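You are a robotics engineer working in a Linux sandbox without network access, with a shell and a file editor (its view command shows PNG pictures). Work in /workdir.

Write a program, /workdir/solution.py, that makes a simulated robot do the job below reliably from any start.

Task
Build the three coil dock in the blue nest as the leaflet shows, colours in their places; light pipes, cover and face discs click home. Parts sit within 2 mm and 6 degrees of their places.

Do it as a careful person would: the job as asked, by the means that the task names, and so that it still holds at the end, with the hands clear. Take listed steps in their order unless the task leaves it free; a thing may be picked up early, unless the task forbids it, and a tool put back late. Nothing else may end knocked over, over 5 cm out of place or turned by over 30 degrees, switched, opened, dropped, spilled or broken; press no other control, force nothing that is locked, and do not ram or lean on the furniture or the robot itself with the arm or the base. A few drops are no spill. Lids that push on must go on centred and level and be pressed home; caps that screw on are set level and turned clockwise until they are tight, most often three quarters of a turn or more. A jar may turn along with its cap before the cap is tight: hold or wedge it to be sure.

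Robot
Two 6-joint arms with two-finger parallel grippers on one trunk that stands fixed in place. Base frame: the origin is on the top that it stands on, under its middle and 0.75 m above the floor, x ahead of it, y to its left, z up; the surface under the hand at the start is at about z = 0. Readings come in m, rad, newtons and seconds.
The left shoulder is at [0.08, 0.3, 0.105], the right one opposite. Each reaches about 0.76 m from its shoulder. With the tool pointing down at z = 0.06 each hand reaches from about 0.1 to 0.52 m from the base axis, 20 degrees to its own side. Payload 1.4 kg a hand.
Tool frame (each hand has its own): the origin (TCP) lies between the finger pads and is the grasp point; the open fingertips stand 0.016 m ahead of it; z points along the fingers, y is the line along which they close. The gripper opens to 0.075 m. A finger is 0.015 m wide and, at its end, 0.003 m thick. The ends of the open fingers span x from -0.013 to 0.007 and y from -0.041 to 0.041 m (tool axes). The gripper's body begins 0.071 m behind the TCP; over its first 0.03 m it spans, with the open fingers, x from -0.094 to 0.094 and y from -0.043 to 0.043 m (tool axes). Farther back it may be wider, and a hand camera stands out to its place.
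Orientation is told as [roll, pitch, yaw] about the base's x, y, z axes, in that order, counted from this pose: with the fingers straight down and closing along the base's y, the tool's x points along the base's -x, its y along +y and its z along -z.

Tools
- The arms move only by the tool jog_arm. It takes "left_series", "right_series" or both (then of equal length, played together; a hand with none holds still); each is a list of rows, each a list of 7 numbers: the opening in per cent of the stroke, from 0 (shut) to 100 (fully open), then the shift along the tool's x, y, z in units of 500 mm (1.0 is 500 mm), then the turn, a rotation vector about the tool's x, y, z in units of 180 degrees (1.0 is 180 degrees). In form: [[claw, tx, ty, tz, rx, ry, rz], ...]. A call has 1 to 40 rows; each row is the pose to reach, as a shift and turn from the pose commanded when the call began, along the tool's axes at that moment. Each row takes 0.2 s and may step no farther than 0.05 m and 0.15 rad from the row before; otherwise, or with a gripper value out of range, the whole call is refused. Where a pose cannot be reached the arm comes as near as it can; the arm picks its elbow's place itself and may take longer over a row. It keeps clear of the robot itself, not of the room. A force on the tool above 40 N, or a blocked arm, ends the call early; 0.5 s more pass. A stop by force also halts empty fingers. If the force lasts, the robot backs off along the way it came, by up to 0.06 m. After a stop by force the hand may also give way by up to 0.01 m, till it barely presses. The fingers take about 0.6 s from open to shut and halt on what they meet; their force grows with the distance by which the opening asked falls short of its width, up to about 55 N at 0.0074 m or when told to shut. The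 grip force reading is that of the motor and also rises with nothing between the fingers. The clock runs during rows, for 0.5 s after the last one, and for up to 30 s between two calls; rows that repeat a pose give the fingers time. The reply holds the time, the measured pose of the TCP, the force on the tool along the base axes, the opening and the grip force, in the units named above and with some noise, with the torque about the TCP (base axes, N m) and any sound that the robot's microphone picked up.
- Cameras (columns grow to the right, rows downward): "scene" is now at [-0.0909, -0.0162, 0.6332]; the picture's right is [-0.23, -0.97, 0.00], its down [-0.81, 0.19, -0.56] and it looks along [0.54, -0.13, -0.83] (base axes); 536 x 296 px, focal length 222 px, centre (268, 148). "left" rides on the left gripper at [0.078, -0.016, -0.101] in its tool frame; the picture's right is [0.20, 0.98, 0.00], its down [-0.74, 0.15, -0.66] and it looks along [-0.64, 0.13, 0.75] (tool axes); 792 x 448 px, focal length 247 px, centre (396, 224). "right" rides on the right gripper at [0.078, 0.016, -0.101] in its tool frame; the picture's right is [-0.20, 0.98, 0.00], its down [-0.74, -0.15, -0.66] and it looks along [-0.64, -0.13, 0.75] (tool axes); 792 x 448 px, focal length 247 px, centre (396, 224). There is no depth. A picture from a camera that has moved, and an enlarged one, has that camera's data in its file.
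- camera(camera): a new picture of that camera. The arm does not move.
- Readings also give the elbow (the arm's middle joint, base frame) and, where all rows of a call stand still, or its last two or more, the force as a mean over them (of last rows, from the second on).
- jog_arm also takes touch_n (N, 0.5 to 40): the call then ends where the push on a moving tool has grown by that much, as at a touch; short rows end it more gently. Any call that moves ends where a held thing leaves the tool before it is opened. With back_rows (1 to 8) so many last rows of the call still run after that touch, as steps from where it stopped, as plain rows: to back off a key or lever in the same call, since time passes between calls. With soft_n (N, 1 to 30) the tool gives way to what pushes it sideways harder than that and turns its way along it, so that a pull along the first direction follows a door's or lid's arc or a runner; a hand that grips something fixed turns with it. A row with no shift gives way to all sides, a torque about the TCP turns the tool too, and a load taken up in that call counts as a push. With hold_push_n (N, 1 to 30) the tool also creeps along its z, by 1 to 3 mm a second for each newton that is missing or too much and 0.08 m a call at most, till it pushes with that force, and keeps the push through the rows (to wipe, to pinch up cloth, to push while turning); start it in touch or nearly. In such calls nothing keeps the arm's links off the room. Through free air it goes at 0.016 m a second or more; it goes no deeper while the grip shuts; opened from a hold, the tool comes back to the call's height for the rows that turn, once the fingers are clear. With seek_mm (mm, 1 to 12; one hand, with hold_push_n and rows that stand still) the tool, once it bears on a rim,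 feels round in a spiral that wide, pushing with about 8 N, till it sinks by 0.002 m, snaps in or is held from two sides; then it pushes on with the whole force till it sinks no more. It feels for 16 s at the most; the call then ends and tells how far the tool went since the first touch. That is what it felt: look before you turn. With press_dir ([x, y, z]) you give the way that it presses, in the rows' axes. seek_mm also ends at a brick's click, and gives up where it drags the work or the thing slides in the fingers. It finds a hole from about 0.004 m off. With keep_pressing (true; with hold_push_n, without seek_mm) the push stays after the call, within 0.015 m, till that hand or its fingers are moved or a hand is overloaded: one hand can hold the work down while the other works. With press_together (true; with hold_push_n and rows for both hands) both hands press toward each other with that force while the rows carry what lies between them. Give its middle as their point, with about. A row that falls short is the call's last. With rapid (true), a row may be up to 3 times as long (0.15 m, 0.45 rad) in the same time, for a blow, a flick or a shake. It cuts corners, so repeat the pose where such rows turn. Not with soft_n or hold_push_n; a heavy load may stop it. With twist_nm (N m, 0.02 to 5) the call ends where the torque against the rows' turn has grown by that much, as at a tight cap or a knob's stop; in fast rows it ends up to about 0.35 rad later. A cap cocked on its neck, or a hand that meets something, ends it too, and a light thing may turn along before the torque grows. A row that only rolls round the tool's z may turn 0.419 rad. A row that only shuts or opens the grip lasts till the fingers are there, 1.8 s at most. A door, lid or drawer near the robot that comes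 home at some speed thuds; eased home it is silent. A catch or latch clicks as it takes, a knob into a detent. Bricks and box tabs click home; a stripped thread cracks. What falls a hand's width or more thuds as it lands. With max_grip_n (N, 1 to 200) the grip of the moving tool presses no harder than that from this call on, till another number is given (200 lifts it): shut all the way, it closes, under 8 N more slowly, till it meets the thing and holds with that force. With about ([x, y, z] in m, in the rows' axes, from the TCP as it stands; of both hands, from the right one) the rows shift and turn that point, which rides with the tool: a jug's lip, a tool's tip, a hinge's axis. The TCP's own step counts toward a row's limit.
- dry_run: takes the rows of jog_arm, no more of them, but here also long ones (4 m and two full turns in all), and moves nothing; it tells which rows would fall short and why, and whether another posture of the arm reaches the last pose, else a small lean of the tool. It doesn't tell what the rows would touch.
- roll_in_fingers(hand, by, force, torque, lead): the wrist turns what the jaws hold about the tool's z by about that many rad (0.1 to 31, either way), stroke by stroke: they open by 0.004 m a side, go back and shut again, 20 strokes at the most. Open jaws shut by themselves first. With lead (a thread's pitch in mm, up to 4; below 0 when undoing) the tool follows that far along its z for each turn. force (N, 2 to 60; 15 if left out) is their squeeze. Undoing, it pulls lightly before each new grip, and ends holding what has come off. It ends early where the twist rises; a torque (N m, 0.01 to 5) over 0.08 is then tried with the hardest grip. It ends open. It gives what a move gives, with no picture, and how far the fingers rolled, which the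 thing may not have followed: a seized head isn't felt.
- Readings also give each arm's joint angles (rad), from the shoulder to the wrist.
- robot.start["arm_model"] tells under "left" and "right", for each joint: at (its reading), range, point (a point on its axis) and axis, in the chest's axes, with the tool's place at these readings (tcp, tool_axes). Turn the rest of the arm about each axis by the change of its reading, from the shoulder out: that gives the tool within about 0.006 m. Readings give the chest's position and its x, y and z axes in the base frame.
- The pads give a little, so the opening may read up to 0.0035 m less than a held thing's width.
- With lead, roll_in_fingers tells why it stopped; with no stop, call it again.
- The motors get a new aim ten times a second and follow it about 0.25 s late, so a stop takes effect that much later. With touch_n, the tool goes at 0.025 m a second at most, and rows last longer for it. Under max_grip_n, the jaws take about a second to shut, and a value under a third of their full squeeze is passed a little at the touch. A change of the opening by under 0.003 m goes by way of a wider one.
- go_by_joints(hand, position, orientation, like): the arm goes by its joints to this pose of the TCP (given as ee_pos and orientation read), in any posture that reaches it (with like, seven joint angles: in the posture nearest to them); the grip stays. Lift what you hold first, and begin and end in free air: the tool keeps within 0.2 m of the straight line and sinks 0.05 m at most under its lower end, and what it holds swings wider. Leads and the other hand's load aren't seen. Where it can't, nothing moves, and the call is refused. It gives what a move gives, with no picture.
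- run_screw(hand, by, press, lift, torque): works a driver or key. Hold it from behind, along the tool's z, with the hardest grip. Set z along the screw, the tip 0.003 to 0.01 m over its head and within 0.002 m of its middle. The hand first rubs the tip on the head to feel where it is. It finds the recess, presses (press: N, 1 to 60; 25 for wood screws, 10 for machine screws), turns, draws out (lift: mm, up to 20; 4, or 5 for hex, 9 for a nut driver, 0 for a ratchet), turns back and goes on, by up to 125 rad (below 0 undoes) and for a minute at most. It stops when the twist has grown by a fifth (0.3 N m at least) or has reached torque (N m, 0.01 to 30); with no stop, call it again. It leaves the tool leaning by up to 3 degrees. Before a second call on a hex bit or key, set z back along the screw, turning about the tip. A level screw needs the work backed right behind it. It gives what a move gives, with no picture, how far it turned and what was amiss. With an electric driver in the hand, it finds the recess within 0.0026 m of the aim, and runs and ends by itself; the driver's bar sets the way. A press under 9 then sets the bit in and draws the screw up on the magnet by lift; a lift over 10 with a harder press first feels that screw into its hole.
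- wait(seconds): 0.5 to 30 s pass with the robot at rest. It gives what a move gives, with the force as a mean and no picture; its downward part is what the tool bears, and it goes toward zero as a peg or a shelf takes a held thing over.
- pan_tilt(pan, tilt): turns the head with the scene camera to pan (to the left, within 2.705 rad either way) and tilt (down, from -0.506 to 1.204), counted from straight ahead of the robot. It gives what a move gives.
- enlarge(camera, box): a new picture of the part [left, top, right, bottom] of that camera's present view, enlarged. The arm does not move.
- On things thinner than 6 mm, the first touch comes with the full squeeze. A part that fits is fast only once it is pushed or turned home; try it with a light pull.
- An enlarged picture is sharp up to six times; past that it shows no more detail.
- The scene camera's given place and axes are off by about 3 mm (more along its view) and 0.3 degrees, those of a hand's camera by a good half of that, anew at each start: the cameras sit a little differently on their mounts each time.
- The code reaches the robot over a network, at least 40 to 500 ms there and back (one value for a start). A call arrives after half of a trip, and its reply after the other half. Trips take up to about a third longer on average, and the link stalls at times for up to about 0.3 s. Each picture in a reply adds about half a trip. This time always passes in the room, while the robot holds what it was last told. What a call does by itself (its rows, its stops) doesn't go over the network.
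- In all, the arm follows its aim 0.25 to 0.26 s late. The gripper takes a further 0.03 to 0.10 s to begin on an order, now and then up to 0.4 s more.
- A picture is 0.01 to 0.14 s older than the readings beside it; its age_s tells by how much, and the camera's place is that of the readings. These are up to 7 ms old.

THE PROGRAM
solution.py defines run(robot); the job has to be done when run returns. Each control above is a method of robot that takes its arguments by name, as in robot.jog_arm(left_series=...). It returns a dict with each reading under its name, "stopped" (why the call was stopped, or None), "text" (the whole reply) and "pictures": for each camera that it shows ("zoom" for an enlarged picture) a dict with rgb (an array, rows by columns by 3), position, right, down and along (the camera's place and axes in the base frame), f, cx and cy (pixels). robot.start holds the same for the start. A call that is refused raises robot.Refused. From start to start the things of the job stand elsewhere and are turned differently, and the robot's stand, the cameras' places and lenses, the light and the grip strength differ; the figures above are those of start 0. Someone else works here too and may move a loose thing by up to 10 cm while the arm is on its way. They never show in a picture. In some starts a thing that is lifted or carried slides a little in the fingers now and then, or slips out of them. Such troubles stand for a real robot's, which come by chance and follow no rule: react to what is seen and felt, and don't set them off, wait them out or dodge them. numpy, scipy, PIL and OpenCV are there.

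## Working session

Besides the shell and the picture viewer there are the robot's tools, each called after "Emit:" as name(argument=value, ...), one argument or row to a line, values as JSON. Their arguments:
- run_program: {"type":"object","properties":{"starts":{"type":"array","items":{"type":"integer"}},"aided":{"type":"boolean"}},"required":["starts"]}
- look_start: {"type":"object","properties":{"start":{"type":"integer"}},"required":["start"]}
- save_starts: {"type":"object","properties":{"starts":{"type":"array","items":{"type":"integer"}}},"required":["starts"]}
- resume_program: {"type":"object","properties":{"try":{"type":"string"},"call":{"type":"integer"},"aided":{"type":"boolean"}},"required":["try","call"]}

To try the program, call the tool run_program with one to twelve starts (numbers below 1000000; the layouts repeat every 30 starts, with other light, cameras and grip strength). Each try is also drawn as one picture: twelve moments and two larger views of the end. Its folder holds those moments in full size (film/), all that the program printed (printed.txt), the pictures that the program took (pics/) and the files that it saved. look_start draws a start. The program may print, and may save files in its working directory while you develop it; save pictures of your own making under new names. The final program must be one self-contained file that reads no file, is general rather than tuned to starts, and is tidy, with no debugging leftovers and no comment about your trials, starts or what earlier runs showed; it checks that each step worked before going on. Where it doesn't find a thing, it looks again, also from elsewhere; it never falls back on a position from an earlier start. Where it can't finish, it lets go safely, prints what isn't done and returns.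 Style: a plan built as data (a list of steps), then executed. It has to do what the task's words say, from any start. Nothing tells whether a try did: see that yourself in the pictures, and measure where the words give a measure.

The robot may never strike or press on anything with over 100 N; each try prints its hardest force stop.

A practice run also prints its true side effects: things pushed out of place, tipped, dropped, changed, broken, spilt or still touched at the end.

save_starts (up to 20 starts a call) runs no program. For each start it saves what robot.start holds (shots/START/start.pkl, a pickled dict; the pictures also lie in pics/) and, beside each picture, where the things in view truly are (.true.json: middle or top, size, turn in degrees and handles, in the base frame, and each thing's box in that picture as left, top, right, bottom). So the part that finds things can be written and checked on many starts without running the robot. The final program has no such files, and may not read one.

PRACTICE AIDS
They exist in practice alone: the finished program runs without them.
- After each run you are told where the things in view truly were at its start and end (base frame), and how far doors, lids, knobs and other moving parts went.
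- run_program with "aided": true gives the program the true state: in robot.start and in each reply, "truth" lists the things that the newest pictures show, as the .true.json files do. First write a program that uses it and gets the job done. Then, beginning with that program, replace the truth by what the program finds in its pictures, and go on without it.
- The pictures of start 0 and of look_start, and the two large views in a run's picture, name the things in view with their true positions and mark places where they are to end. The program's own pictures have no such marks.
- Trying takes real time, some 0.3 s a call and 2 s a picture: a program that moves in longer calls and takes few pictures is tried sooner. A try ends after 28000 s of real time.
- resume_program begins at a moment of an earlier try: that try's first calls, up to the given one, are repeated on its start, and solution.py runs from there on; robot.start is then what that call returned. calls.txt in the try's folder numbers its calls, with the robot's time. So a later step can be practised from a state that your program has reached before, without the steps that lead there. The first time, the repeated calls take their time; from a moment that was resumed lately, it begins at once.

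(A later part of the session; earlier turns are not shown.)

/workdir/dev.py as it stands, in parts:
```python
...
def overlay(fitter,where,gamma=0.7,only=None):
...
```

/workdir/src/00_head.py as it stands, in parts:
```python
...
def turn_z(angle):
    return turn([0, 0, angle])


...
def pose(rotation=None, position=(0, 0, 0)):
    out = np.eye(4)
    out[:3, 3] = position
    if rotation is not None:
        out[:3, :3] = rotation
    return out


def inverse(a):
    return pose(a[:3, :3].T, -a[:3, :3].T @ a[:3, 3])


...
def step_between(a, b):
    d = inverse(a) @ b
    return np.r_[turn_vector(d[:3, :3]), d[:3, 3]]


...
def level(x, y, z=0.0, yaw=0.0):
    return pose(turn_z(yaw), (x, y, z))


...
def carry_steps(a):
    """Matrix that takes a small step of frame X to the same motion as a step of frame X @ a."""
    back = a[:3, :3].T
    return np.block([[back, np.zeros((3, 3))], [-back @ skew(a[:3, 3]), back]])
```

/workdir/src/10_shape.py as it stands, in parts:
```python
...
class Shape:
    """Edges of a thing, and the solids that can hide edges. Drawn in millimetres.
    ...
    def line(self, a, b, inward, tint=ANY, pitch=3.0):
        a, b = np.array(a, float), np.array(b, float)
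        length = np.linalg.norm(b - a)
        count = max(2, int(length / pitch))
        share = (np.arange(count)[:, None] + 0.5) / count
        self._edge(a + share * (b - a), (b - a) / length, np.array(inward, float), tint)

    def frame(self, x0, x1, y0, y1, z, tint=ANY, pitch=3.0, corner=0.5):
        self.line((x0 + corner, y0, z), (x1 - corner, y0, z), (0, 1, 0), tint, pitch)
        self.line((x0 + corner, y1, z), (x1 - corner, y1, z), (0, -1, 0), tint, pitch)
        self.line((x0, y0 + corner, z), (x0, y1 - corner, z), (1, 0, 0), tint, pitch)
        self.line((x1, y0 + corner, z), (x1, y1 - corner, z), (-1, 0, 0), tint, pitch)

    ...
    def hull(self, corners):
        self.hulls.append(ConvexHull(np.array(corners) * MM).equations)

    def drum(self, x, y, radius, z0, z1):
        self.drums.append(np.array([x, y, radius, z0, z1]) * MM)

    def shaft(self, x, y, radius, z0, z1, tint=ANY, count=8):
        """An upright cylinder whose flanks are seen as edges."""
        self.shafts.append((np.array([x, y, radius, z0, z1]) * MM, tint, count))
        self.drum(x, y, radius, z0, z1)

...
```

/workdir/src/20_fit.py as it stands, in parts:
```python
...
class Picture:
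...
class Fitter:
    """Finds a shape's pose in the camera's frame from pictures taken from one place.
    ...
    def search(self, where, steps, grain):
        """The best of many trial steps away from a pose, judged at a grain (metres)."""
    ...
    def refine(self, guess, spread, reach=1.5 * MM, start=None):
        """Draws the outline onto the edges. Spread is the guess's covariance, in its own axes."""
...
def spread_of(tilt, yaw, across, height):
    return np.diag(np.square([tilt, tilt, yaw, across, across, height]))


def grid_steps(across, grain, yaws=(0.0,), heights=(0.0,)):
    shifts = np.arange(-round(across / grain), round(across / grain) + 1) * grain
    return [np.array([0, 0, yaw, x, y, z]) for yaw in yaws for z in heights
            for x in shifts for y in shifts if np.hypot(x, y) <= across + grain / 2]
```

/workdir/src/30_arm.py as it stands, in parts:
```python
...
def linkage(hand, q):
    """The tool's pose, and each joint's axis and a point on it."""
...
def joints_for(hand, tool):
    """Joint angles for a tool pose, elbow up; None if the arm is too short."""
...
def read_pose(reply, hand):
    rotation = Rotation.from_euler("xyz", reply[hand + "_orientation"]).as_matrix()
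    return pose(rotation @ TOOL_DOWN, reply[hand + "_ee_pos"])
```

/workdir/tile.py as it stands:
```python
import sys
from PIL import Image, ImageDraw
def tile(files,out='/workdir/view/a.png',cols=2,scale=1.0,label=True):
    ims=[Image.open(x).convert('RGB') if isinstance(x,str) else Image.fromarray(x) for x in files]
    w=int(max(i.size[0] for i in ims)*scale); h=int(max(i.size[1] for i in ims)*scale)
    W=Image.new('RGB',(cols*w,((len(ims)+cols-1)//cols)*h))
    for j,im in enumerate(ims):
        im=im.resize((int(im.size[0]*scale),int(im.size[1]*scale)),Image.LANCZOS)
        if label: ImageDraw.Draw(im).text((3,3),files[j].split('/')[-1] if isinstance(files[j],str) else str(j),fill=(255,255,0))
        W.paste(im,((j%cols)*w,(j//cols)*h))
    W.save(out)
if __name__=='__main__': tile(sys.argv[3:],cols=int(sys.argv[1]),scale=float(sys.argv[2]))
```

Emit:
run_program(
  starts=[20,2],
  aided=true,
)

```text
start 20: the program ran to its end; ended at 130 s after 107 calls; force stops 0; side effects: none; picture: runs/010_start20/film.png
truly, at the start (base frame, m): dock floor middle [0.17, 0.138, 0.016], turned -83.0 degrees; green circuit board middle [0.335, 0.255, 0.018], turned -90.0 degrees; small fan middle [0.508, -0.383, 0.007], turned -130.0 degrees; finned heat sink middle [0.389, -0.537, 0.005], turned 168.0 degrees; ferrite disc middle [0.237, -0.305, 0.016], turned -90.0 degrees; blue rimmed coil middle [0.313, -0.38, 0.017], turned -90.0 degrees; finned heat sink middle [0.178, -0.171, 0.005], turned 132.0 degrees; ferrite disc middle [0.237, -0.38, 0.016], turned -90.0 degrees; yellow rimmed coil middle [0.313, -0.455, 0.017], turned -90.0 degrees; finned heat sink middle [0.523, -0.298, 0.005], turned 124.0 degrees; red rimmed coil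 middle [0.313, -0.305, 0.017], turned -90.0 degrees; light pipe middle [0.416, -0.028, 0.012], turned -27.0 degrees; light pipe middle [0.389, -0.147, 0.012], turned 130.0 degrees; light pipe middle [0.466, -0.373, 0.012], turned -119.0 degrees; white dock cover middle [0.526, 0.318, 0.017], turned 50.0 degrees; black face disc middle [0.23, -0.582, 0.005], turned -164.0 degrees
truly, at the end (base frame, m): dock floor middle [0.17, 0.138, 0.016], turned -83.0 degrees; green circuit board middle [0.335, 0.255, 0.018], turned -90.0 degrees; ferrite disc middle [0.237, -0.305, 0.016], turned -90.0 degrees; finned heat sink middle [0.178, -0.171, 0.005], turned 132.0 degrees; red rimmed coil middle [0.313, -0.305, 0.017], turned -90.0 degrees; light pipe middle [0.416, -0.028, 0.012], turned -27.0 degrees; light pipe middle [0.389, -0.147, 0.012], turned 130.0 degrees; white dock cover middle [0.526, 0.318, 0.017], turned 50.0 degrees; black face disc middle [0.23, -0.582, 0.005], turned -164.0 degrees; grey face disc middle [0.447, -0.262, 0.005], turned -24.0 degrees; pink face disc middle [0.194, -0.253, 0.005], turned 41.0 degrees; dock leaflet middle [0.614, -0.04, 0.133], turned -90.0 degrees
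time_s: 126.2
left_ee_pos: [0.3993, 0.2973, 0.1242]
left_orientation: [-0.004, -0.007, 0.004]
left_ft_force: [0.2, 0.0, -0.3]
left_torque: [-0.03, 0.01, -0.02]
left_gripper_width: 0.0749
left_finger_force: 0.1
left_joint angles: [0.005, 0.431, 0.0, 1.302, 1.403, 1.567, 0.009]
left_elbow: [0.1918, 0.2994, 0.3442]
right_ee_pos: [0.3005, -0.1061, 0.0283]
right_orientation: [-0.002, 0.004, 1.567]
right_ft_force: [-0.5, -0.6, 0.1]
right_torque: [0.0, -0.01, -0.01]
right_gripper_width: 0.0382
right_finger_force: 0.0
right_joint angles: [0.782, 0.316, 0.0, 1.85, 0.977, 1.576, -0.785]
right_elbow: [0.1321, -0.2275, 0.354]
right joints allow a turn about the tool's z of: [2.967, -1.222]
chest position: [0.0001, 0.0, 0.105]
chest axes: [[1.0, 0.0, 0.0], [0.0, 1.0, 0.0], [0.0, 0.0, 1.0]]
head pan, tilt: [-0.192, 0.902]
stopped in row 8 (right hand): the force on the tool changed by as much as was asked; the commanded pose now lies on the row's line, as far along as the tool got

start 2: the program ran to its end; ended at 154 s after 107 calls; force stops 0; side effects: none; picture: runs/010_start2/film.png
truly, at the start (base frame, m): dock floor middle [0.189, 0.357, 0.027], turned 73.0 degrees; green circuit board middle [0.316, 0.407, 0.018], turned -91.0 degrees; small fan middle [0.518, -0.355, 0.007], turned -173.0 degrees; finned heat sink middle [0.522, -0.214, 0.005], turned -32.0 degrees; ferrite disc middle [0.237, -0.155, 0.016], turned -90.0 degrees; blue rimmed coil middle [0.313, -0.23, 0.017], turned -90.0 degrees; finned heat sink middle [0.471, 0.048, 0.005], turned 113.0 degrees; ferrite disc middle [0.237, -0.23, 0.016], turned -90.0 degrees; yellow rimmed coil middle [0.313, -0.305, 0.017], turned -90.0 degrees; finned heat sink middle [0.39, 0.108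, 0.005], turned 7.0 degrees; ferrite disc middle [0.237, -0.305, 0.016], turned -90.0 degrees; red rimmed coil middle [0.313, -0.155, 0.017], turned -90.0 degrees; white dock cover middle [0.5, 0.494, 0.017], turned -91.0 degrees; black face disc middle [0.432, -0.08, 0.005], turned 21.0 degrees; grey face disc middle [0.151, -0.203, 0.005], turned 32.0 degrees; pink face disc middle [0.408, -0.462, 0.005], turned 160.0 degrees
truly, at the end (base frame, m): dock floor middle [0.189, 0.357, 0.027], turned 73.0 degrees; green circuit board middle [0.316, 0.407, 0.018], turned -91.0 degrees; small fan middle [0.518, -0.355, 0.007], turned -173.0 degrees; finned heat sink middle [0.522, -0.214, 0.005], turned -32.0 degrees; ferrite disc middle [0.237, -0.155, 0.016], turned -90.0 degrees; blue rimmed coil middle [0.313, -0.23, 0.017], turned -90.0 degrees; finned heat sink middle [0.471, 0.048, 0.005], turned 113.0 degrees; ferrite disc middle [0.237, -0.23, 0.016], turned -90.0 degrees; yellow rimmed coil middle [0.313, -0.305, 0.017], turned -90.0 degrees; finned heat sink middle [0.39, 0.108, 0.005], turned 7.0 degrees; ferrite disc middle [0.237, -0.305, 0.016], turned -90.0 degrees; red rimmed coil middle [0.313, -0.155, 0.017], turned -90.0 degrees; light pipe middle [0.147, 0.062, 0.012], turned 85.0 degrees; light pipe middle [0.202, 0.16, 0.012], turned -119.0 degrees; white dock cover middle [0.5, 0.494, 0.017], turned -91.0 degrees; black face disc middle [0.432, -0.08, 0.005], turned 21.0 degrees
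time_s: 148.7
left_ee_pos: [0.3002, 0.1057, 0.0261]
left_orientation: [0.004, 0.0, -1.571]
left_ft_force: [-0.8, 1.6, 0.4]
left_torque: [0.04, 0.01, 0.02]
left_gripper_width: 0.0381
left_finger_force: 0.1
left_joint angles: [0.784, 0.316, 0.0, 1.859, 0.965, 1.574, -0.789]
left_elbow: [0.1316, 0.2279, 0.3552]
right_ee_pos: [0.3987, -0.2976, 0.1313]
right_orientation: [0.004, -0.007, 0.009]
right_ft_force: [0.3, 0.8, -0.8]
right_torque: [0.0, -0.02, -0.02]
right_gripper_width: 0.0746
right_finger_force: 0.0
right_joint angles: [0.005, 0.431, 0.0, 1.272, 1.431, 1.567, -0.003]
right_elbow: [0.189, -0.2989, 0.3472]
left joints allow a turn about the tool's z of: [1.222, -2.967]
chest position: [-0.0001, 0.0001, 0.1049]
chest axes: [[1.0, 0.0, 0.0], [0.0, 1.0, 0.0], [0.0, 0.0, 1.0]]
head pan, tilt: [0.188, 0.902]
stopped in row 9 (left hand): the force on the tool changed by as much as was asked; the commanded pose now lies on the row's line, as far along as the tool got
```

```bash
cd /workdir && cat > /tmp/v.py <<'E'
exec(open('/workdir/dev.py').read())
o=[]
for st in (20,2):
    S=pickle.load(open(f'runs/010_start{st}/shots.pkl','rb')); h=S[0]['hand']
    if st==2: o+=[(255*(s['zoom'][0]['rgb']/255)**.6).astype('uint8') for s in S if s['name']=='grip']
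    D=[];Tq=[]
    for s in S:
        if s['name'] in('grip','finger'): continue
        R=read_pose(s['r'],h); q=joints_for(h,R); qc=joints_for(h,s['cmd']); _,ax,pt=linkage(h,q)
        F=np.array(s['r'].get(h+'_mean force',s['r'][h+'_ft_force'])); Mo=np.array(s['r'][h+'_torque'])
        tau=np.array([a@(Mo+np.cross(R[:3,3]-p,F)) for a,p in zip(ax,pt)])
        if s['name']=='press': D.append(qc-q); Tq.append(tau)
        if st==2 and (s.get('pitch')==0 and s.get('yaw',1)!=0 or s['name'] in('creep','touch','go')): print(s['name'],s.get('z'),np.round((R[:3,3]-s['cmd'][:3,3])*1e3,1),np.round(R[2,3]*1e3,1),np.round((qc-q)*1e3).astype(int),np.round(F,1))
    D=np.array(D);Tq=np.array(Tq)
    for j in range(6): 
        k=np.polyfit(D[:,j],Tq[:,j],1); print(j,k,np.std(Tq[:,j]-np.polyval(k,D[:,j])).round(3),np.std(Tq[:,j]).round(3))
print({k:v.tolist() if hasattr(v,'tolist') else v for k,v in S[0]['zoom'][0].items() if k!='rgb'})
tile(o,cols=3,scale=1)
E
python /tmp/v.py
```

```text
0 [-215.116    0.47 ] 0.56 0.914
1 [-404.077    0.466] 1.001 3.485
2 [-314.014   -0.098] 1.179 2.579
3 [-11.752  -0.082] 0.152 0.254
4 [-16.872   0.003] 0.09 0.172
5 [-4.258  0.023] 0.033 0.037
hover None [ 0.2 -0.3  0.9] 68.9 [ 2  0  3 -2  6  9] [-0.3  0.7 -0.9]
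hover None [0.  0.8 1. ] 69.0 [ 2 -1  5 -7  1 -1] [ 0.  -0.4  1.5]
press 0.04 [0.6 1.3 2.5] 50.5 [  5   3   7 -11   1   1] [-0.   0.   0.7]
press 0.03 [0.8 1.1 2.6] 40.6 [  4   3   7 -11   1   3] [-0.3 -0.   0.7]
press 0.024 [0.7 1.3 2.6] 34.6 [  5   4   6 -10   1   3] [ 0.  -0.1  0.9]
press 0.02 [0.3 1.9 2. ] 30.0 [ 4  4  2 -9 -1  3] [-0.   0.1  0.7]
press 0.016 [1.  0.7 1.4] 25.4 [ 4  1  5 -6  1  4] [ 0.4 -0.1  0.8]
press 0.012 [1.  1.  4.5] 24.5 [  3   5  12 -18  -1   4] [ 0.6 -2.6 12.8]
press 0.008 [0.9 1.4 7.8] 23.8 [  3  12  16 -29  -3   4] [-0.2 -3.6 20.3]
press 0.004 [-0.6  2.7 10. ] 22.0 [  2  19  16 -39  -6   2] [-2.2 -3.4 25.3]
press 0.0 [-1.5  3.3 10.8] 18.8 [  0  17  21 -50  -7   2] [-2.1 -3.9 29.2]
hover None [ 0.   0.6 -0.7] 67.3 [-1  3 -7  6 -5 -1] [ 1.  -1.1  0.6]
press 0.04 [ 0.3  0.5 -0.3] 47.7 [ 1  1 -2  2 -2  1] [-0.7  0.6  0.2]
press 0.03 [ 0.1 -0.1  1.2] 39.2 [-1  1  3 -4 -2 -1] [-0.2  0.4  0.8]
press 0.024 [ 0.  -0.2  1. ] 33.0 [-1  1  2 -3 -2 -1] [-0.2  0.1  0.3]
press 0.02 [-0.8  0.8  0.6] 28.6 [-1  3 -2 -3 -2 -1] [-0.6  0.4  0.2]
press 0.016 [-0.6  0.7  2. ] 26.0 [ 0  7 -1 -5 -1  0] [ 1. -2.  6.]
press 0.012 [-0.4  1.   5.3] 25.3 [  0  11   7 -18  -2  -1] [ 1.2 -2.9 13.4]
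press 0.008 [-0.7  1.2  8.3] 24.3 [ -1  20   8 -24  -4  -3] [ 0.9 -2.5 21.8]
press 0.004 [-2.   2.6 10.5] 22.5 [  0  23  13 -40  -3  -2] [-0.4 -2.8 27.1]
press 0.0 [-3.1  3.2 11.8] 19.8 [ -3  24  15 -50  -6  -2] [ 0.7 -3.5 30.9]
creep None [ 0.5  1.5 -0.6] 57.4 [ 2  0 -4  2 -4  0] [ 0.7 -0.7 -0.8]
creep None [ 0.4  1.5 -0.6] 57.4 [ 2  1 -4  2 -4  0] [ 0.9 -1.2  0.3]
creep None [ 0.4  1.6 -0.6] 57.4 [ 2  1 -4  2 -4  0] [ 0.9 -1.2  0.1]
creep None [ 0.3  1.7 -0.5] 57.5 [ 2  2 -5  2 -4  0] [ 0.6 -0.9 -0.1]
touch None [ 0.2  0.7 18.1] 26.1 [  0  30  37 -64  -3   1] [-0.8  1.6  0.4]
touch None [ 0.2  0.6 18.1] 26.1 [  0  30  37 -64  -3   0] [-1.   1.1  0.2]
touch None [ 1.3 -0.3 16.5] 64.5 [  0  11  52 -64  -3   3] [-0.9 -0.1 -0.2]
go None [ 0.3  0.2 -1.3] 66.7 [-1 -1 -4  5 -3  2] [-0.8 -0.5 -0.6]
go None [ 0.5  0.1 -1.2] 66.8 [ 0  1 -6  8 -3  2] [-0.1 -0.2 -0.8]
0 [-155.903    0.013] 0.737 0.893
1 [-383.253    0.283] 1.182 3.404
2 [-297.517   -0.662] 1.451 2.629
3 [-12.855  -0.046] 0.149 0.263
4 [-18.221  -0.077] 0.114 0.18
5 [-9.002  0.025] 0.049 0.062
{'position': [0.3207, 0.2815, 0.2338], 'right': [-0.2049, 0.9787, -0.0065], 'down': [0.7355, 0.1584, 0.6588], 'along': [0.6459, 0.1302, -0.7523], 'f': 544.3, 'cx': 396.0, 'cy': 225.1, 'age_s': 0.046}
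```

View /workdir/view/a.png

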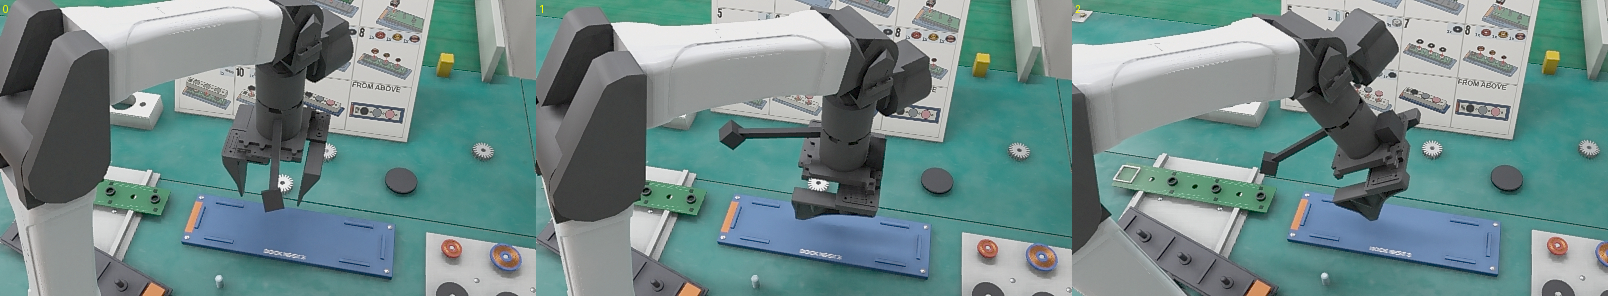

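```bash
cd /workdir
cat > src/25_parts.py <<'E'


# ---------------------------------------------------------------- drawings of the parts

POSTS, SOCKETS, FAN_PLACE = (-72, 2, 76), (-35, 39, 113), -114
NEST_TOP = 10.0


def nest_shape():
    s, top = Shape(), NEST_TOP
    s.frame(-155, 155, -45, 45, top, BLUE, pitch=5)
    s.frame(-155, 155, -45, 45, 0, pitch=10)
    s.box(-155, 155, -45, 45, 0, top)
    s.frame(-154, -142.8, -28, 28, top + 1, ORANGE)
    for a in (-1, 1):
        ridges = [(*sorted((a * 136.9, a * 141.3)), -20, 20)]
        for b in (-1, 1):
            s.ring(a * 147, b * 37, top + 1, 3.8, PALE, 16)
            ridges.append((*sorted((a * 78, a * 122)), *sorted((b * 30.9, b * 35.3))))
        for ridge in ridges:
            s.frame(*ridge, top + 4, pitch=5)
            s.box(*ridge, top, top + 4)
    return s


def floor_shape():
    s = Shape()
    s.frame(-135, 135, -29, 29, 3, DARK, pitch=5)
    s.frame(-135, 135, -29, 29, 0, DARK, pitch=10)
    s.box(-135, 135, -29, 29, 0, 3)
    s.frame(-130.1, 130.1, -24.5, 24.5, 7.5, pitch=8)
    s.box(-130.1, 130.1, -24.5, 24.5, 3, 7.5)
    s.frame(-129.3, -106.2, -22, 22, 11.5, ORANGE)
    s.box(-129.3, -106.2, -22, 22, 3, 11.5)
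    for x in (-100, *SOCKETS):
        s.frame(x - 1.8, x + 1.8, -19.7, 19.7, 11.5, pitch=4)
        s.box(x - 1.8, x + 1.8, -19.7, 19.7, 3, 11.5)
    for x in POSTS:
        s.ring(x, 0, 11.5, 7.8)
        s.drum(x, 0, 7.8, 3, 11.5)
        s.shaft(x, 0, 3.9, 11.5, 30.3)
        s.ring(x, 0, 30.3, 3.9, count=16)
        s.ring(x, 0, 32, 2.2, count=12)
    return s


def board_shape():
    s = Shape()
    s.frame(-130, 130, -24.5, 24.5, 1.6, GREEN, pitch=5)
    s.box(-130, 130, -24.5, 24.5, 0, 1.6)
    for x in POSTS:
        s.ring(x, 0, 1.6, 4.5, -GREEN, 16)
    for x in SOCKETS:
        s.ring(x, 0, 6.9, 7.2)
        s.ring(x, 0, 6.9, 5.5, count=16)
        s.ring(x, 0, 1.6, 7.2, -GREEN)
        s.drum(x, 0, 7.2, 1.6, 6.9)
        for a in (-1, 1):
            s.frame(x + a * 6.5 - 3, x + a * 6.5 + 3, -a * 17 - 3, -a * 17 + 3, 2.9, -GREEN, 2)
    for half, tint in ((15.8, PALE), (13.5, -PALE)):
        s.frame(FAN_PLACE - half, FAN_PLACE + half, -half, half, 6.5, tint, corner=2)
    s.box(FAN_PLACE - 15.8, FAN_PLACE + 15.8, -15.8, 15.8, 1.6, 6.5)
    return s


def fan_shape():
    s = Shape()
    s.frame(-13, 13, -13, 13, 12.8, DARK, 1.5, 2)
    s.frame(-13, 13, -13, 13, 0, DARK, 1.5, 2)
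    s.frame(-11.5, 11.5, -11.5, 11.5, 13, ANY, 2, 2)
    s.box(-13, 13, -13, 13, 0, 12.8)
    s.ring(0, 0, 13, 4.7, ORANGE)
    return s


def pipe_shape():
    s = Shape()
    s.shaft(0, 0, 5, 1.2, 22.3, PALE, 14)
    s.ring(0, 0, 1.2, 5, PALE)
    s.ring(0, 0, 22.3, 5)
    s.ring(0, 0, 24, 3.5, count=16)
    return s


def sink_shape():
    s = Shape()
    s.ring(0, 0, 10, 4.35, DARK)
    s.drum(0, 0, 11, 0, 10)
    for k in range(20):
        spin = turn_z(k * np.pi / 10)
        for a in (-1, 1):
            s.line(spin @ (12, a * 1.1, 10), spin @ (17, a * 0.7, 10), spin @ (0, -a, 0), BRIGHT, 1.6)
        s.line(spin @ (17, -0.4, 10), spin @ (17, 0.4, 10), spin @ (-1, 0, 0), BRIGHT)
    return s


def ferrite_shape():
    s = Shape()
    s.ring(0, 0, 2.4, 21.9, DARK, 48)
    s.ring(0, 0, 0, 21.9, DARK, 48)
    s.ring(0, 0, 2.4, 4.35, count=20)
    s.drum(0, 0, 21.9, 0, 2.4)
    return s


def coil_shape(radius):
    s = Shape()
    for ring, count in ((radius, 48), (radius - 3, 36), (8, 24), (4.35, 20)):
        s.ring(0, 0, 4, ring, count=count)
    s.ring(0, 0, 0, radius, count=36)
    s.drum(0, 0, radius, 0, 4)
    return s


def cover_shape():
    s = Shape()
    s.frame(-135, 135, -29, 29, 33, BRIGHT, pitch=5)
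    s.frame(-135, 135, -29, 29, 0, BRIGHT, pitch=5)
    s.box(-135, 135, -29, 29, 0, 33)
    for x in POSTS:
        s.ring(x, 0, 33, 22.7, DARK, 40)
    for x in SOCKETS:
        s.ring(x, 0, 33, 6, DARK, 16)
    for y in range(-15, 16, 5):
        s.frame(-126, -102, y - 1.1, y + 1.1, 33, DARK, pitch=6)
    return s


def face_shape():
    s = Shape()
    s.ring(0, 0, 11, 26, count=60)
    s.ring(0, 0, 6, 26, count=60)
    s.drum(0, 0, 26, 6, 11)
    return s


def finger_outline(half):
    """The edges of both fingers as their own camera sees them, half open by so many millimetres."""
    s = Shape()
    for a in (-1, 1):
        s.line((-7, a * half, 11.7), (-12.1, a * half, 6.9), (0, 0, -1), DARK, 1.2)
        s.line((-13.6, a * half, 5.4), (-36.2, a * half, -27), (1, 0, 0), DARK, 2)
        s.line((6, a * (half + 3), 11), (6, a * (half + 7.4), -13.4), (0, -a, 0), DARK, 1.5)
        s.line((6, a * (half + 7.4), -13.4), (6, a * (half + 21.8), -48), (0, -a, 0), DARK, 2)
    return s


def finger_solids(half):
    s = Shape()
    s.box(-94, 12, -60, 60, -100, -66)
    for a in (-1, 1):
        tip = [(7, 14, 3.2), (-6, 14, 3.2), (-13, 7, 4)]
        waist = [(7, -13.4, 7.6), (-27, -13.4, 7.6)]
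        root = [(8, -66, 29), (-64, -66, 29)]
        for corners in (tip + waist, waist + root):
            s.hull([(x, a * (half + y), z) for x, z, thick in corners for y in (0, thick)])
    return s
E
cat > /tmp/v.py <<'E'
exec(open('/workdir/dev.py').read())
def nest(L=155,W=45,h=9,ox0=-154,ox1=-142.8,oy=28,sx=147,sy=37,sr=3.8,r0=78,r1=122,rm=30.9,ro=35.3,rh=13.3,em=136.9,eo=141.3,ey=20,sz=10,oz=10,b=0):
    s=Shape(); s.frame(-L,L,-W,W,h,BLUE,pitch=5); s.box(-L,L,-W,W,b,h);  s.frame(-L,L,-W,W,b,pitch=5)
    s.frame(ox0,ox1,-oy,oy,oz,ORANGE)
    for a in(-1,1):
        s.frame(*sorted((a*em,a*eo)),-ey,ey,rh); s.box(*sorted((a*em,a*eo)),-ey,ey,h,rh)
        for b in(-1,1):
            s.ring(a*sx,b*sy,sz,sr,PALE,16)
            s.frame(*sorted((a*r0,a*r1)),*sorted((b*rm,b*ro)),rh); s.box(*sorted((a*r0,a*r1)),*sorted((b*rm,b*ro)),h,rh)
    return s
o=[]
for st in (20,2):
    S=pickle.load(open(f'runs/010_start{st}/shots.pkl','rb')); h=S[0]['hand']
    p=Picture(S[0]['zoom'][0]); g=inverse(p.pose)@read_pose(S[0]['r'],h); c=carry_steps(g)
    f=Fitter([p],finger_outline(500*S[0]['r'][h+'_gripper_width'])).refine(g,c@spread_of(.17*DEG,.17*DEG,1.5*MM,1.5*MM)@c.T,2*MM); TC=f.pose
    print('mount',f.support,step_between(g,TC)[3:]*1e3)
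    last=None
    for s in S:
        if s['name'] in('hover','press') and s['zoom']:
            p=Picture(s['zoom'][0]); W=level(*s['N'][:2],0,-90*DEG); g=inverse(p.pose)@W
            F=Fitter([p],nest_shape(),[(finger_solids(500*s['r'][h+'_gripper_width']),TC)])
            if s['name']=='hover':
                best=None
                for dz in(-.016,-.008,0,.008,.016):
                    w=F.search(g,grid_steps(.026,.002,np.radians(np.arange(-4,5,1.5)),(dz,)),.002)
                    f=F.refine(g,spread_of(3*DEG,5*DEG,.02,.015),3*MM,w); f=F.refine(g,spread_of(3*DEG,5*DEG,.02,.015),1*MM,f.pose)
                    if best is None or f.support>best.support: best=f
                f=best
            else:
                g2=inverse(p.pose)@last; f=F.refine(g2,spread_of(2*DEG,2*DEG,.005,.005),3*MM); f=F.refine(g2,spread_of(2*DEG,2*DEG,.005,.005),1*MM,f.pose)
            last=p.pose@f.pose; T=inverse(f.pose)@TC; Rd=read_pose(s['r'],h)
            print(s['name'],s.get('z'),s['pitch'],'w',s['r'][h+'_gripper_width'],'sup %.2f'%f.support,f.count,'tcp above plate',np.round(T[:3,3]*1e3-[0,0,NEST_TOP],1),'read',round(Rd[2,3]*1e3,1),'tilt x,y',np.round(np.degrees(np.arcsin(T[2,:2])),1),'Fz',s['r'][h+'_ft_force'][2])
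            if s.get('z')==.008 and s['pitch'] in(0,.35) and s['r'][h+'_gripper_width']>.02 and st==2: o+=overlay(F,f.pose)
tile(o[1:3])
E
python /tmp/v.py
```

```text
mount 0.9357001735438997 [-2.085 -0.512  3.059]
hover None 0 w 0.0751 sup 0.89 332 tcp above plate [40.4  0.2 57.7] read 69.3 tilt x,y [ 1.  -0.9] Fz -0.3
press 0.03 0 w 0.0751 sup 0.89 259 tcp above plate [40.5  0.2 27.9] read 39.8 tilt x,y [ 1.1 -0.9] Fz 0.4
press 0.008 0 w 0.0746 sup 0.89 237 tcp above plate [40.6 -0.  15.7] read 25.4 tilt x,y [1.3 0.2] Fz 21.1
press 0.004 0 w 0.0746 sup 0.89 237 tcp above plate [40.7 -0.  15.7] read 23.3 tilt x,y [1.3 0.2] Fz 27.1
hover None 0 w 0.0 sup 0.92 114 tcp above plate [41.6  3.6 57.7] read 68.5 tilt x,y [1.1 1.1] Fz -0.2
press 0.03 0 w 0.0 sup 0.92 106 tcp above plate [41.6  3.9 28.6] read 39.7 tilt x,y [1.  1.4] Fz 0.9
press 0.008 0 w 0.0 sup 0.91 102 tcp above plate [41.8  3.5 16.7] read 25.7 tilt x,y [1.3 1.2] Fz 22.1
press 0.004 0 w 0.0 sup 0.92 102 tcp above plate [41.8  3.5 16.7] read 23.7 tilt x,y [1.5 1.1] Fz 27.4
hover None 0 w 0.038 sup 0.87 142 tcp above plate [45.5  4.8 58.7] read 69.4 tilt x,y [1.4 1.3] Fz 0.7
press 0.03 0 w 0.038 sup 0.86 93 tcp above plate [45.2  3.1 28.3] read 39.0 tilt x,y [1.4 1.3] Fz 0.1
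press 0.008 0 w 0.0375 sup 0.84 84 tcp above plate [44.7  3.4 16.9] read 25.3 tilt x,y [1.6 0.5] Fz 23.7
press 0.004 0 w 0.0375 sup 0.92 83 tcp above plate [42.   3.4 16.9] read 23.2 tilt x,y [1.6 0.4] Fz 27.2
hover None 0.35 w 0.0379 sup 0.91 192 tcp above plate [40.9  1.8 54. ] read 67.4 tilt x,y [-18.    1.5] Fz -0.2
press 0.03 0.35 w 0.0379 sup 0.91 189 tcp above plate [41.4  2.5 26. ] read 39.5 tilt x,y [-18.1   0.9] Fz 0.7
press 0.008 0.35 w 0.0378 sup 0.60 189 tcp above plate [44.1  0.1 10.1] read 25.0 tilt x,y [-18.    0.7] Fz 26.4
press 0.004 0.35 w 0.0378 sup 0.75 182 tcp above plate [43.1 -1.3  4.7] read 23.2 tilt x,y [-18.2   0.6] Fz 36.2
hover None 0.6 w 0.0381 sup 0.90 198 tcp above plate [39.7  0.7 53.5] read 67.9 tilt x,y [-32.5   1.2] Fz -0.8
press 0.03 0.6 w 0.0381 sup 0.89 179 tcp above plate [39.5  2.  23.5] read 37.9 tilt x,y [-33.    0.6] Fz 1.2
press 0.008 0.6 w 0.0373 sup 0.77 179 tcp above plate [38.9 -2.4 10.5] read 24.9 tilt x,y [-33.9  -0.6] Fz 32.7
hover None -0.2 w 0.0381 sup 0.93 111 tcp above plate [39.7  4.9 58.1] read 68.0 tilt x,y [12.2  1.4] Fz 0.7
press 0.03 -0.2 w 0.0381 sup 0.92 86 tcp above plate [40.8  4.  30.3] read 40.3 tilt x,y [12.4  1.5] Fz 1.6
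press 0.008 -0.2 w 0.0379 sup 0.92 85 tcp above plate [40.6  4.3 18.3] read 25.3 tilt x,y [12.9  0.9] Fz 21.6
press 0.004 -0.2 w 0.0379 sup 0.92 85 tcp above plate [40.6  4.1 18.1] read 24.4 tilt x,y [13.1  0.3] Fz 25.3
mount 0.9104093110577018 [ 2.808 -0.534 -2.986]
hover None 0 w 0.0748 sup 0.84 330 tcp above plate [-27.6   1.7  57.2] read 68.9 tilt x,y [-1.3  2.3] Fz -0.9
press 0.03 0 w 0.0748 sup 0.84 273 tcp above plate [-28.2   0.8  27.9] read 39.2 tilt x,y [-1.1  2.3] Fz 0.4
press 0.008 0 w 0.0744 sup 0.84 260 tcp above plate [-28.    1.   16.9] read 25.9 tilt x,y [-1.   1.4] Fz 24.8
press 0.004 0 w 0.0744 sup 0.84 260 tcp above plate [-27.9   0.9  16.8] read 23.1 tilt x,y [-1.1  1.2] Fz 27.9
hover None 0 w 0.0 sup 0.91 113 tcp above plate [-29.9   1.2  60.4] read 69.0 tilt x,y [2.5 2.4] Fz 1.5
press 0.03 0 w 0.0 sup 0.92 93 tcp above plate [-29.8   2.1  31.9] read 40.6 tilt x,y [2.5 2.1] Fz 0.1
press 0.008 0 w 0.0 sup 0.92 88 tcp above plate [-29.7   2.6  16.5] read 23.8 tilt x,y [2.4 2.4] Fz 20.2
press 0.004 0 w 0.0 sup 0.92 88 tcp above plate [-29.7   2.5  16.5] read 22.0 tilt x,y [2.5 2.7] Fz 24.3
hover None 0 w 0.0379 sup 0.89 159 tcp above plate [-29.5   2.3  58.7] read 67.3 tilt x,y [2.9 1.9] Fz 0.6
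press 0.03 0 w 0.0379 sup 0.91 96 tcp above plate [-29.    1.9  30.5] read 39.2 tilt x,y [2.7 2.1] Fz 1.5
press 0.008 0 w 0.038 sup 0.91 79 tcp above plate [-29.7   1.1  17.2] read 24.3 tilt x,y [2.4 2.4] Fz 20.9
press 0.004 0 w 0.038 sup 0.91 79 tcp above plate [-29.7   1.2  17.2] read 22.5 tilt x,y [2.5 2.3] Fz 26.8
hover None 0.35 w 0.0379 sup 0.87 152 tcp above plate [-29.8   0.4  56.1] read 67.3 tilt x,y [-16.7   0.5] Fz -0.2
press 0.03 0.35 w 0.0379 sup 0.87 154 tcp above plate [-30.3  -0.8  27.3] read 38.4 tilt x,y [-16.8   1.3] Fz 1.0
press 0.008 0.35 w 0.0379 sup 0.65 151 tcp above plate [-29.4  -1.4  13.2] read 23.7 tilt x,y [-19.   2.] Fz 26.9
press 0.004 0.35 w 0.0379 sup 0.62 147 tcp above plate [-29.4  -0.6  11.1] read 21.9 tilt x,y [-20.5  -1.6] Fz 33.7
hover None 0.6 w 0.0379 sup 0.87 168 tcp above plate [-32.3  -0.9  54.2] read 67.2 tilt x,y [-31.3   0.6] Fz -0.1
press 0.03 0.6 w 0.0379 sup 0.86 156 tcp above plate [-30.4  -0.3  25.5] read 38.5 tilt x,y [-31.3   0.5] Fz 0.8
press 0.008 0.6 w 0.0379 sup 0.64 157 tcp above plate [-31.4  -4.7  10. ] read 23.6 tilt x,y [-32.7   3.3] Fz 32.4
hover None -0.2 w 0.0379 sup 0.91 115 tcp above plate [-26.9   2.5  61.3] read 69.1 tilt x,y [13.6  2.4] Fz 0.2
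press 0.03 -0.2 w 0.0379 sup 0.91 77 tcp above plate [-27.5   2.   29.9] read 38.0 tilt x,y [13.6  2.5] Fz -0.4
press 0.008 -0.2 w 0.0377 sup 0.91 71 tcp above plate [-26.9   2.2  18.7] read 24.4 tilt x,y [13.7  3. ] Fz 21.3
press 0.004 -0.2 w 0.0379 sup 0.92 71 tcp above plate [-26.9   2.2  18.7] read 22.8 tilt x,y [13.6  3.1] Fz 27.1
```

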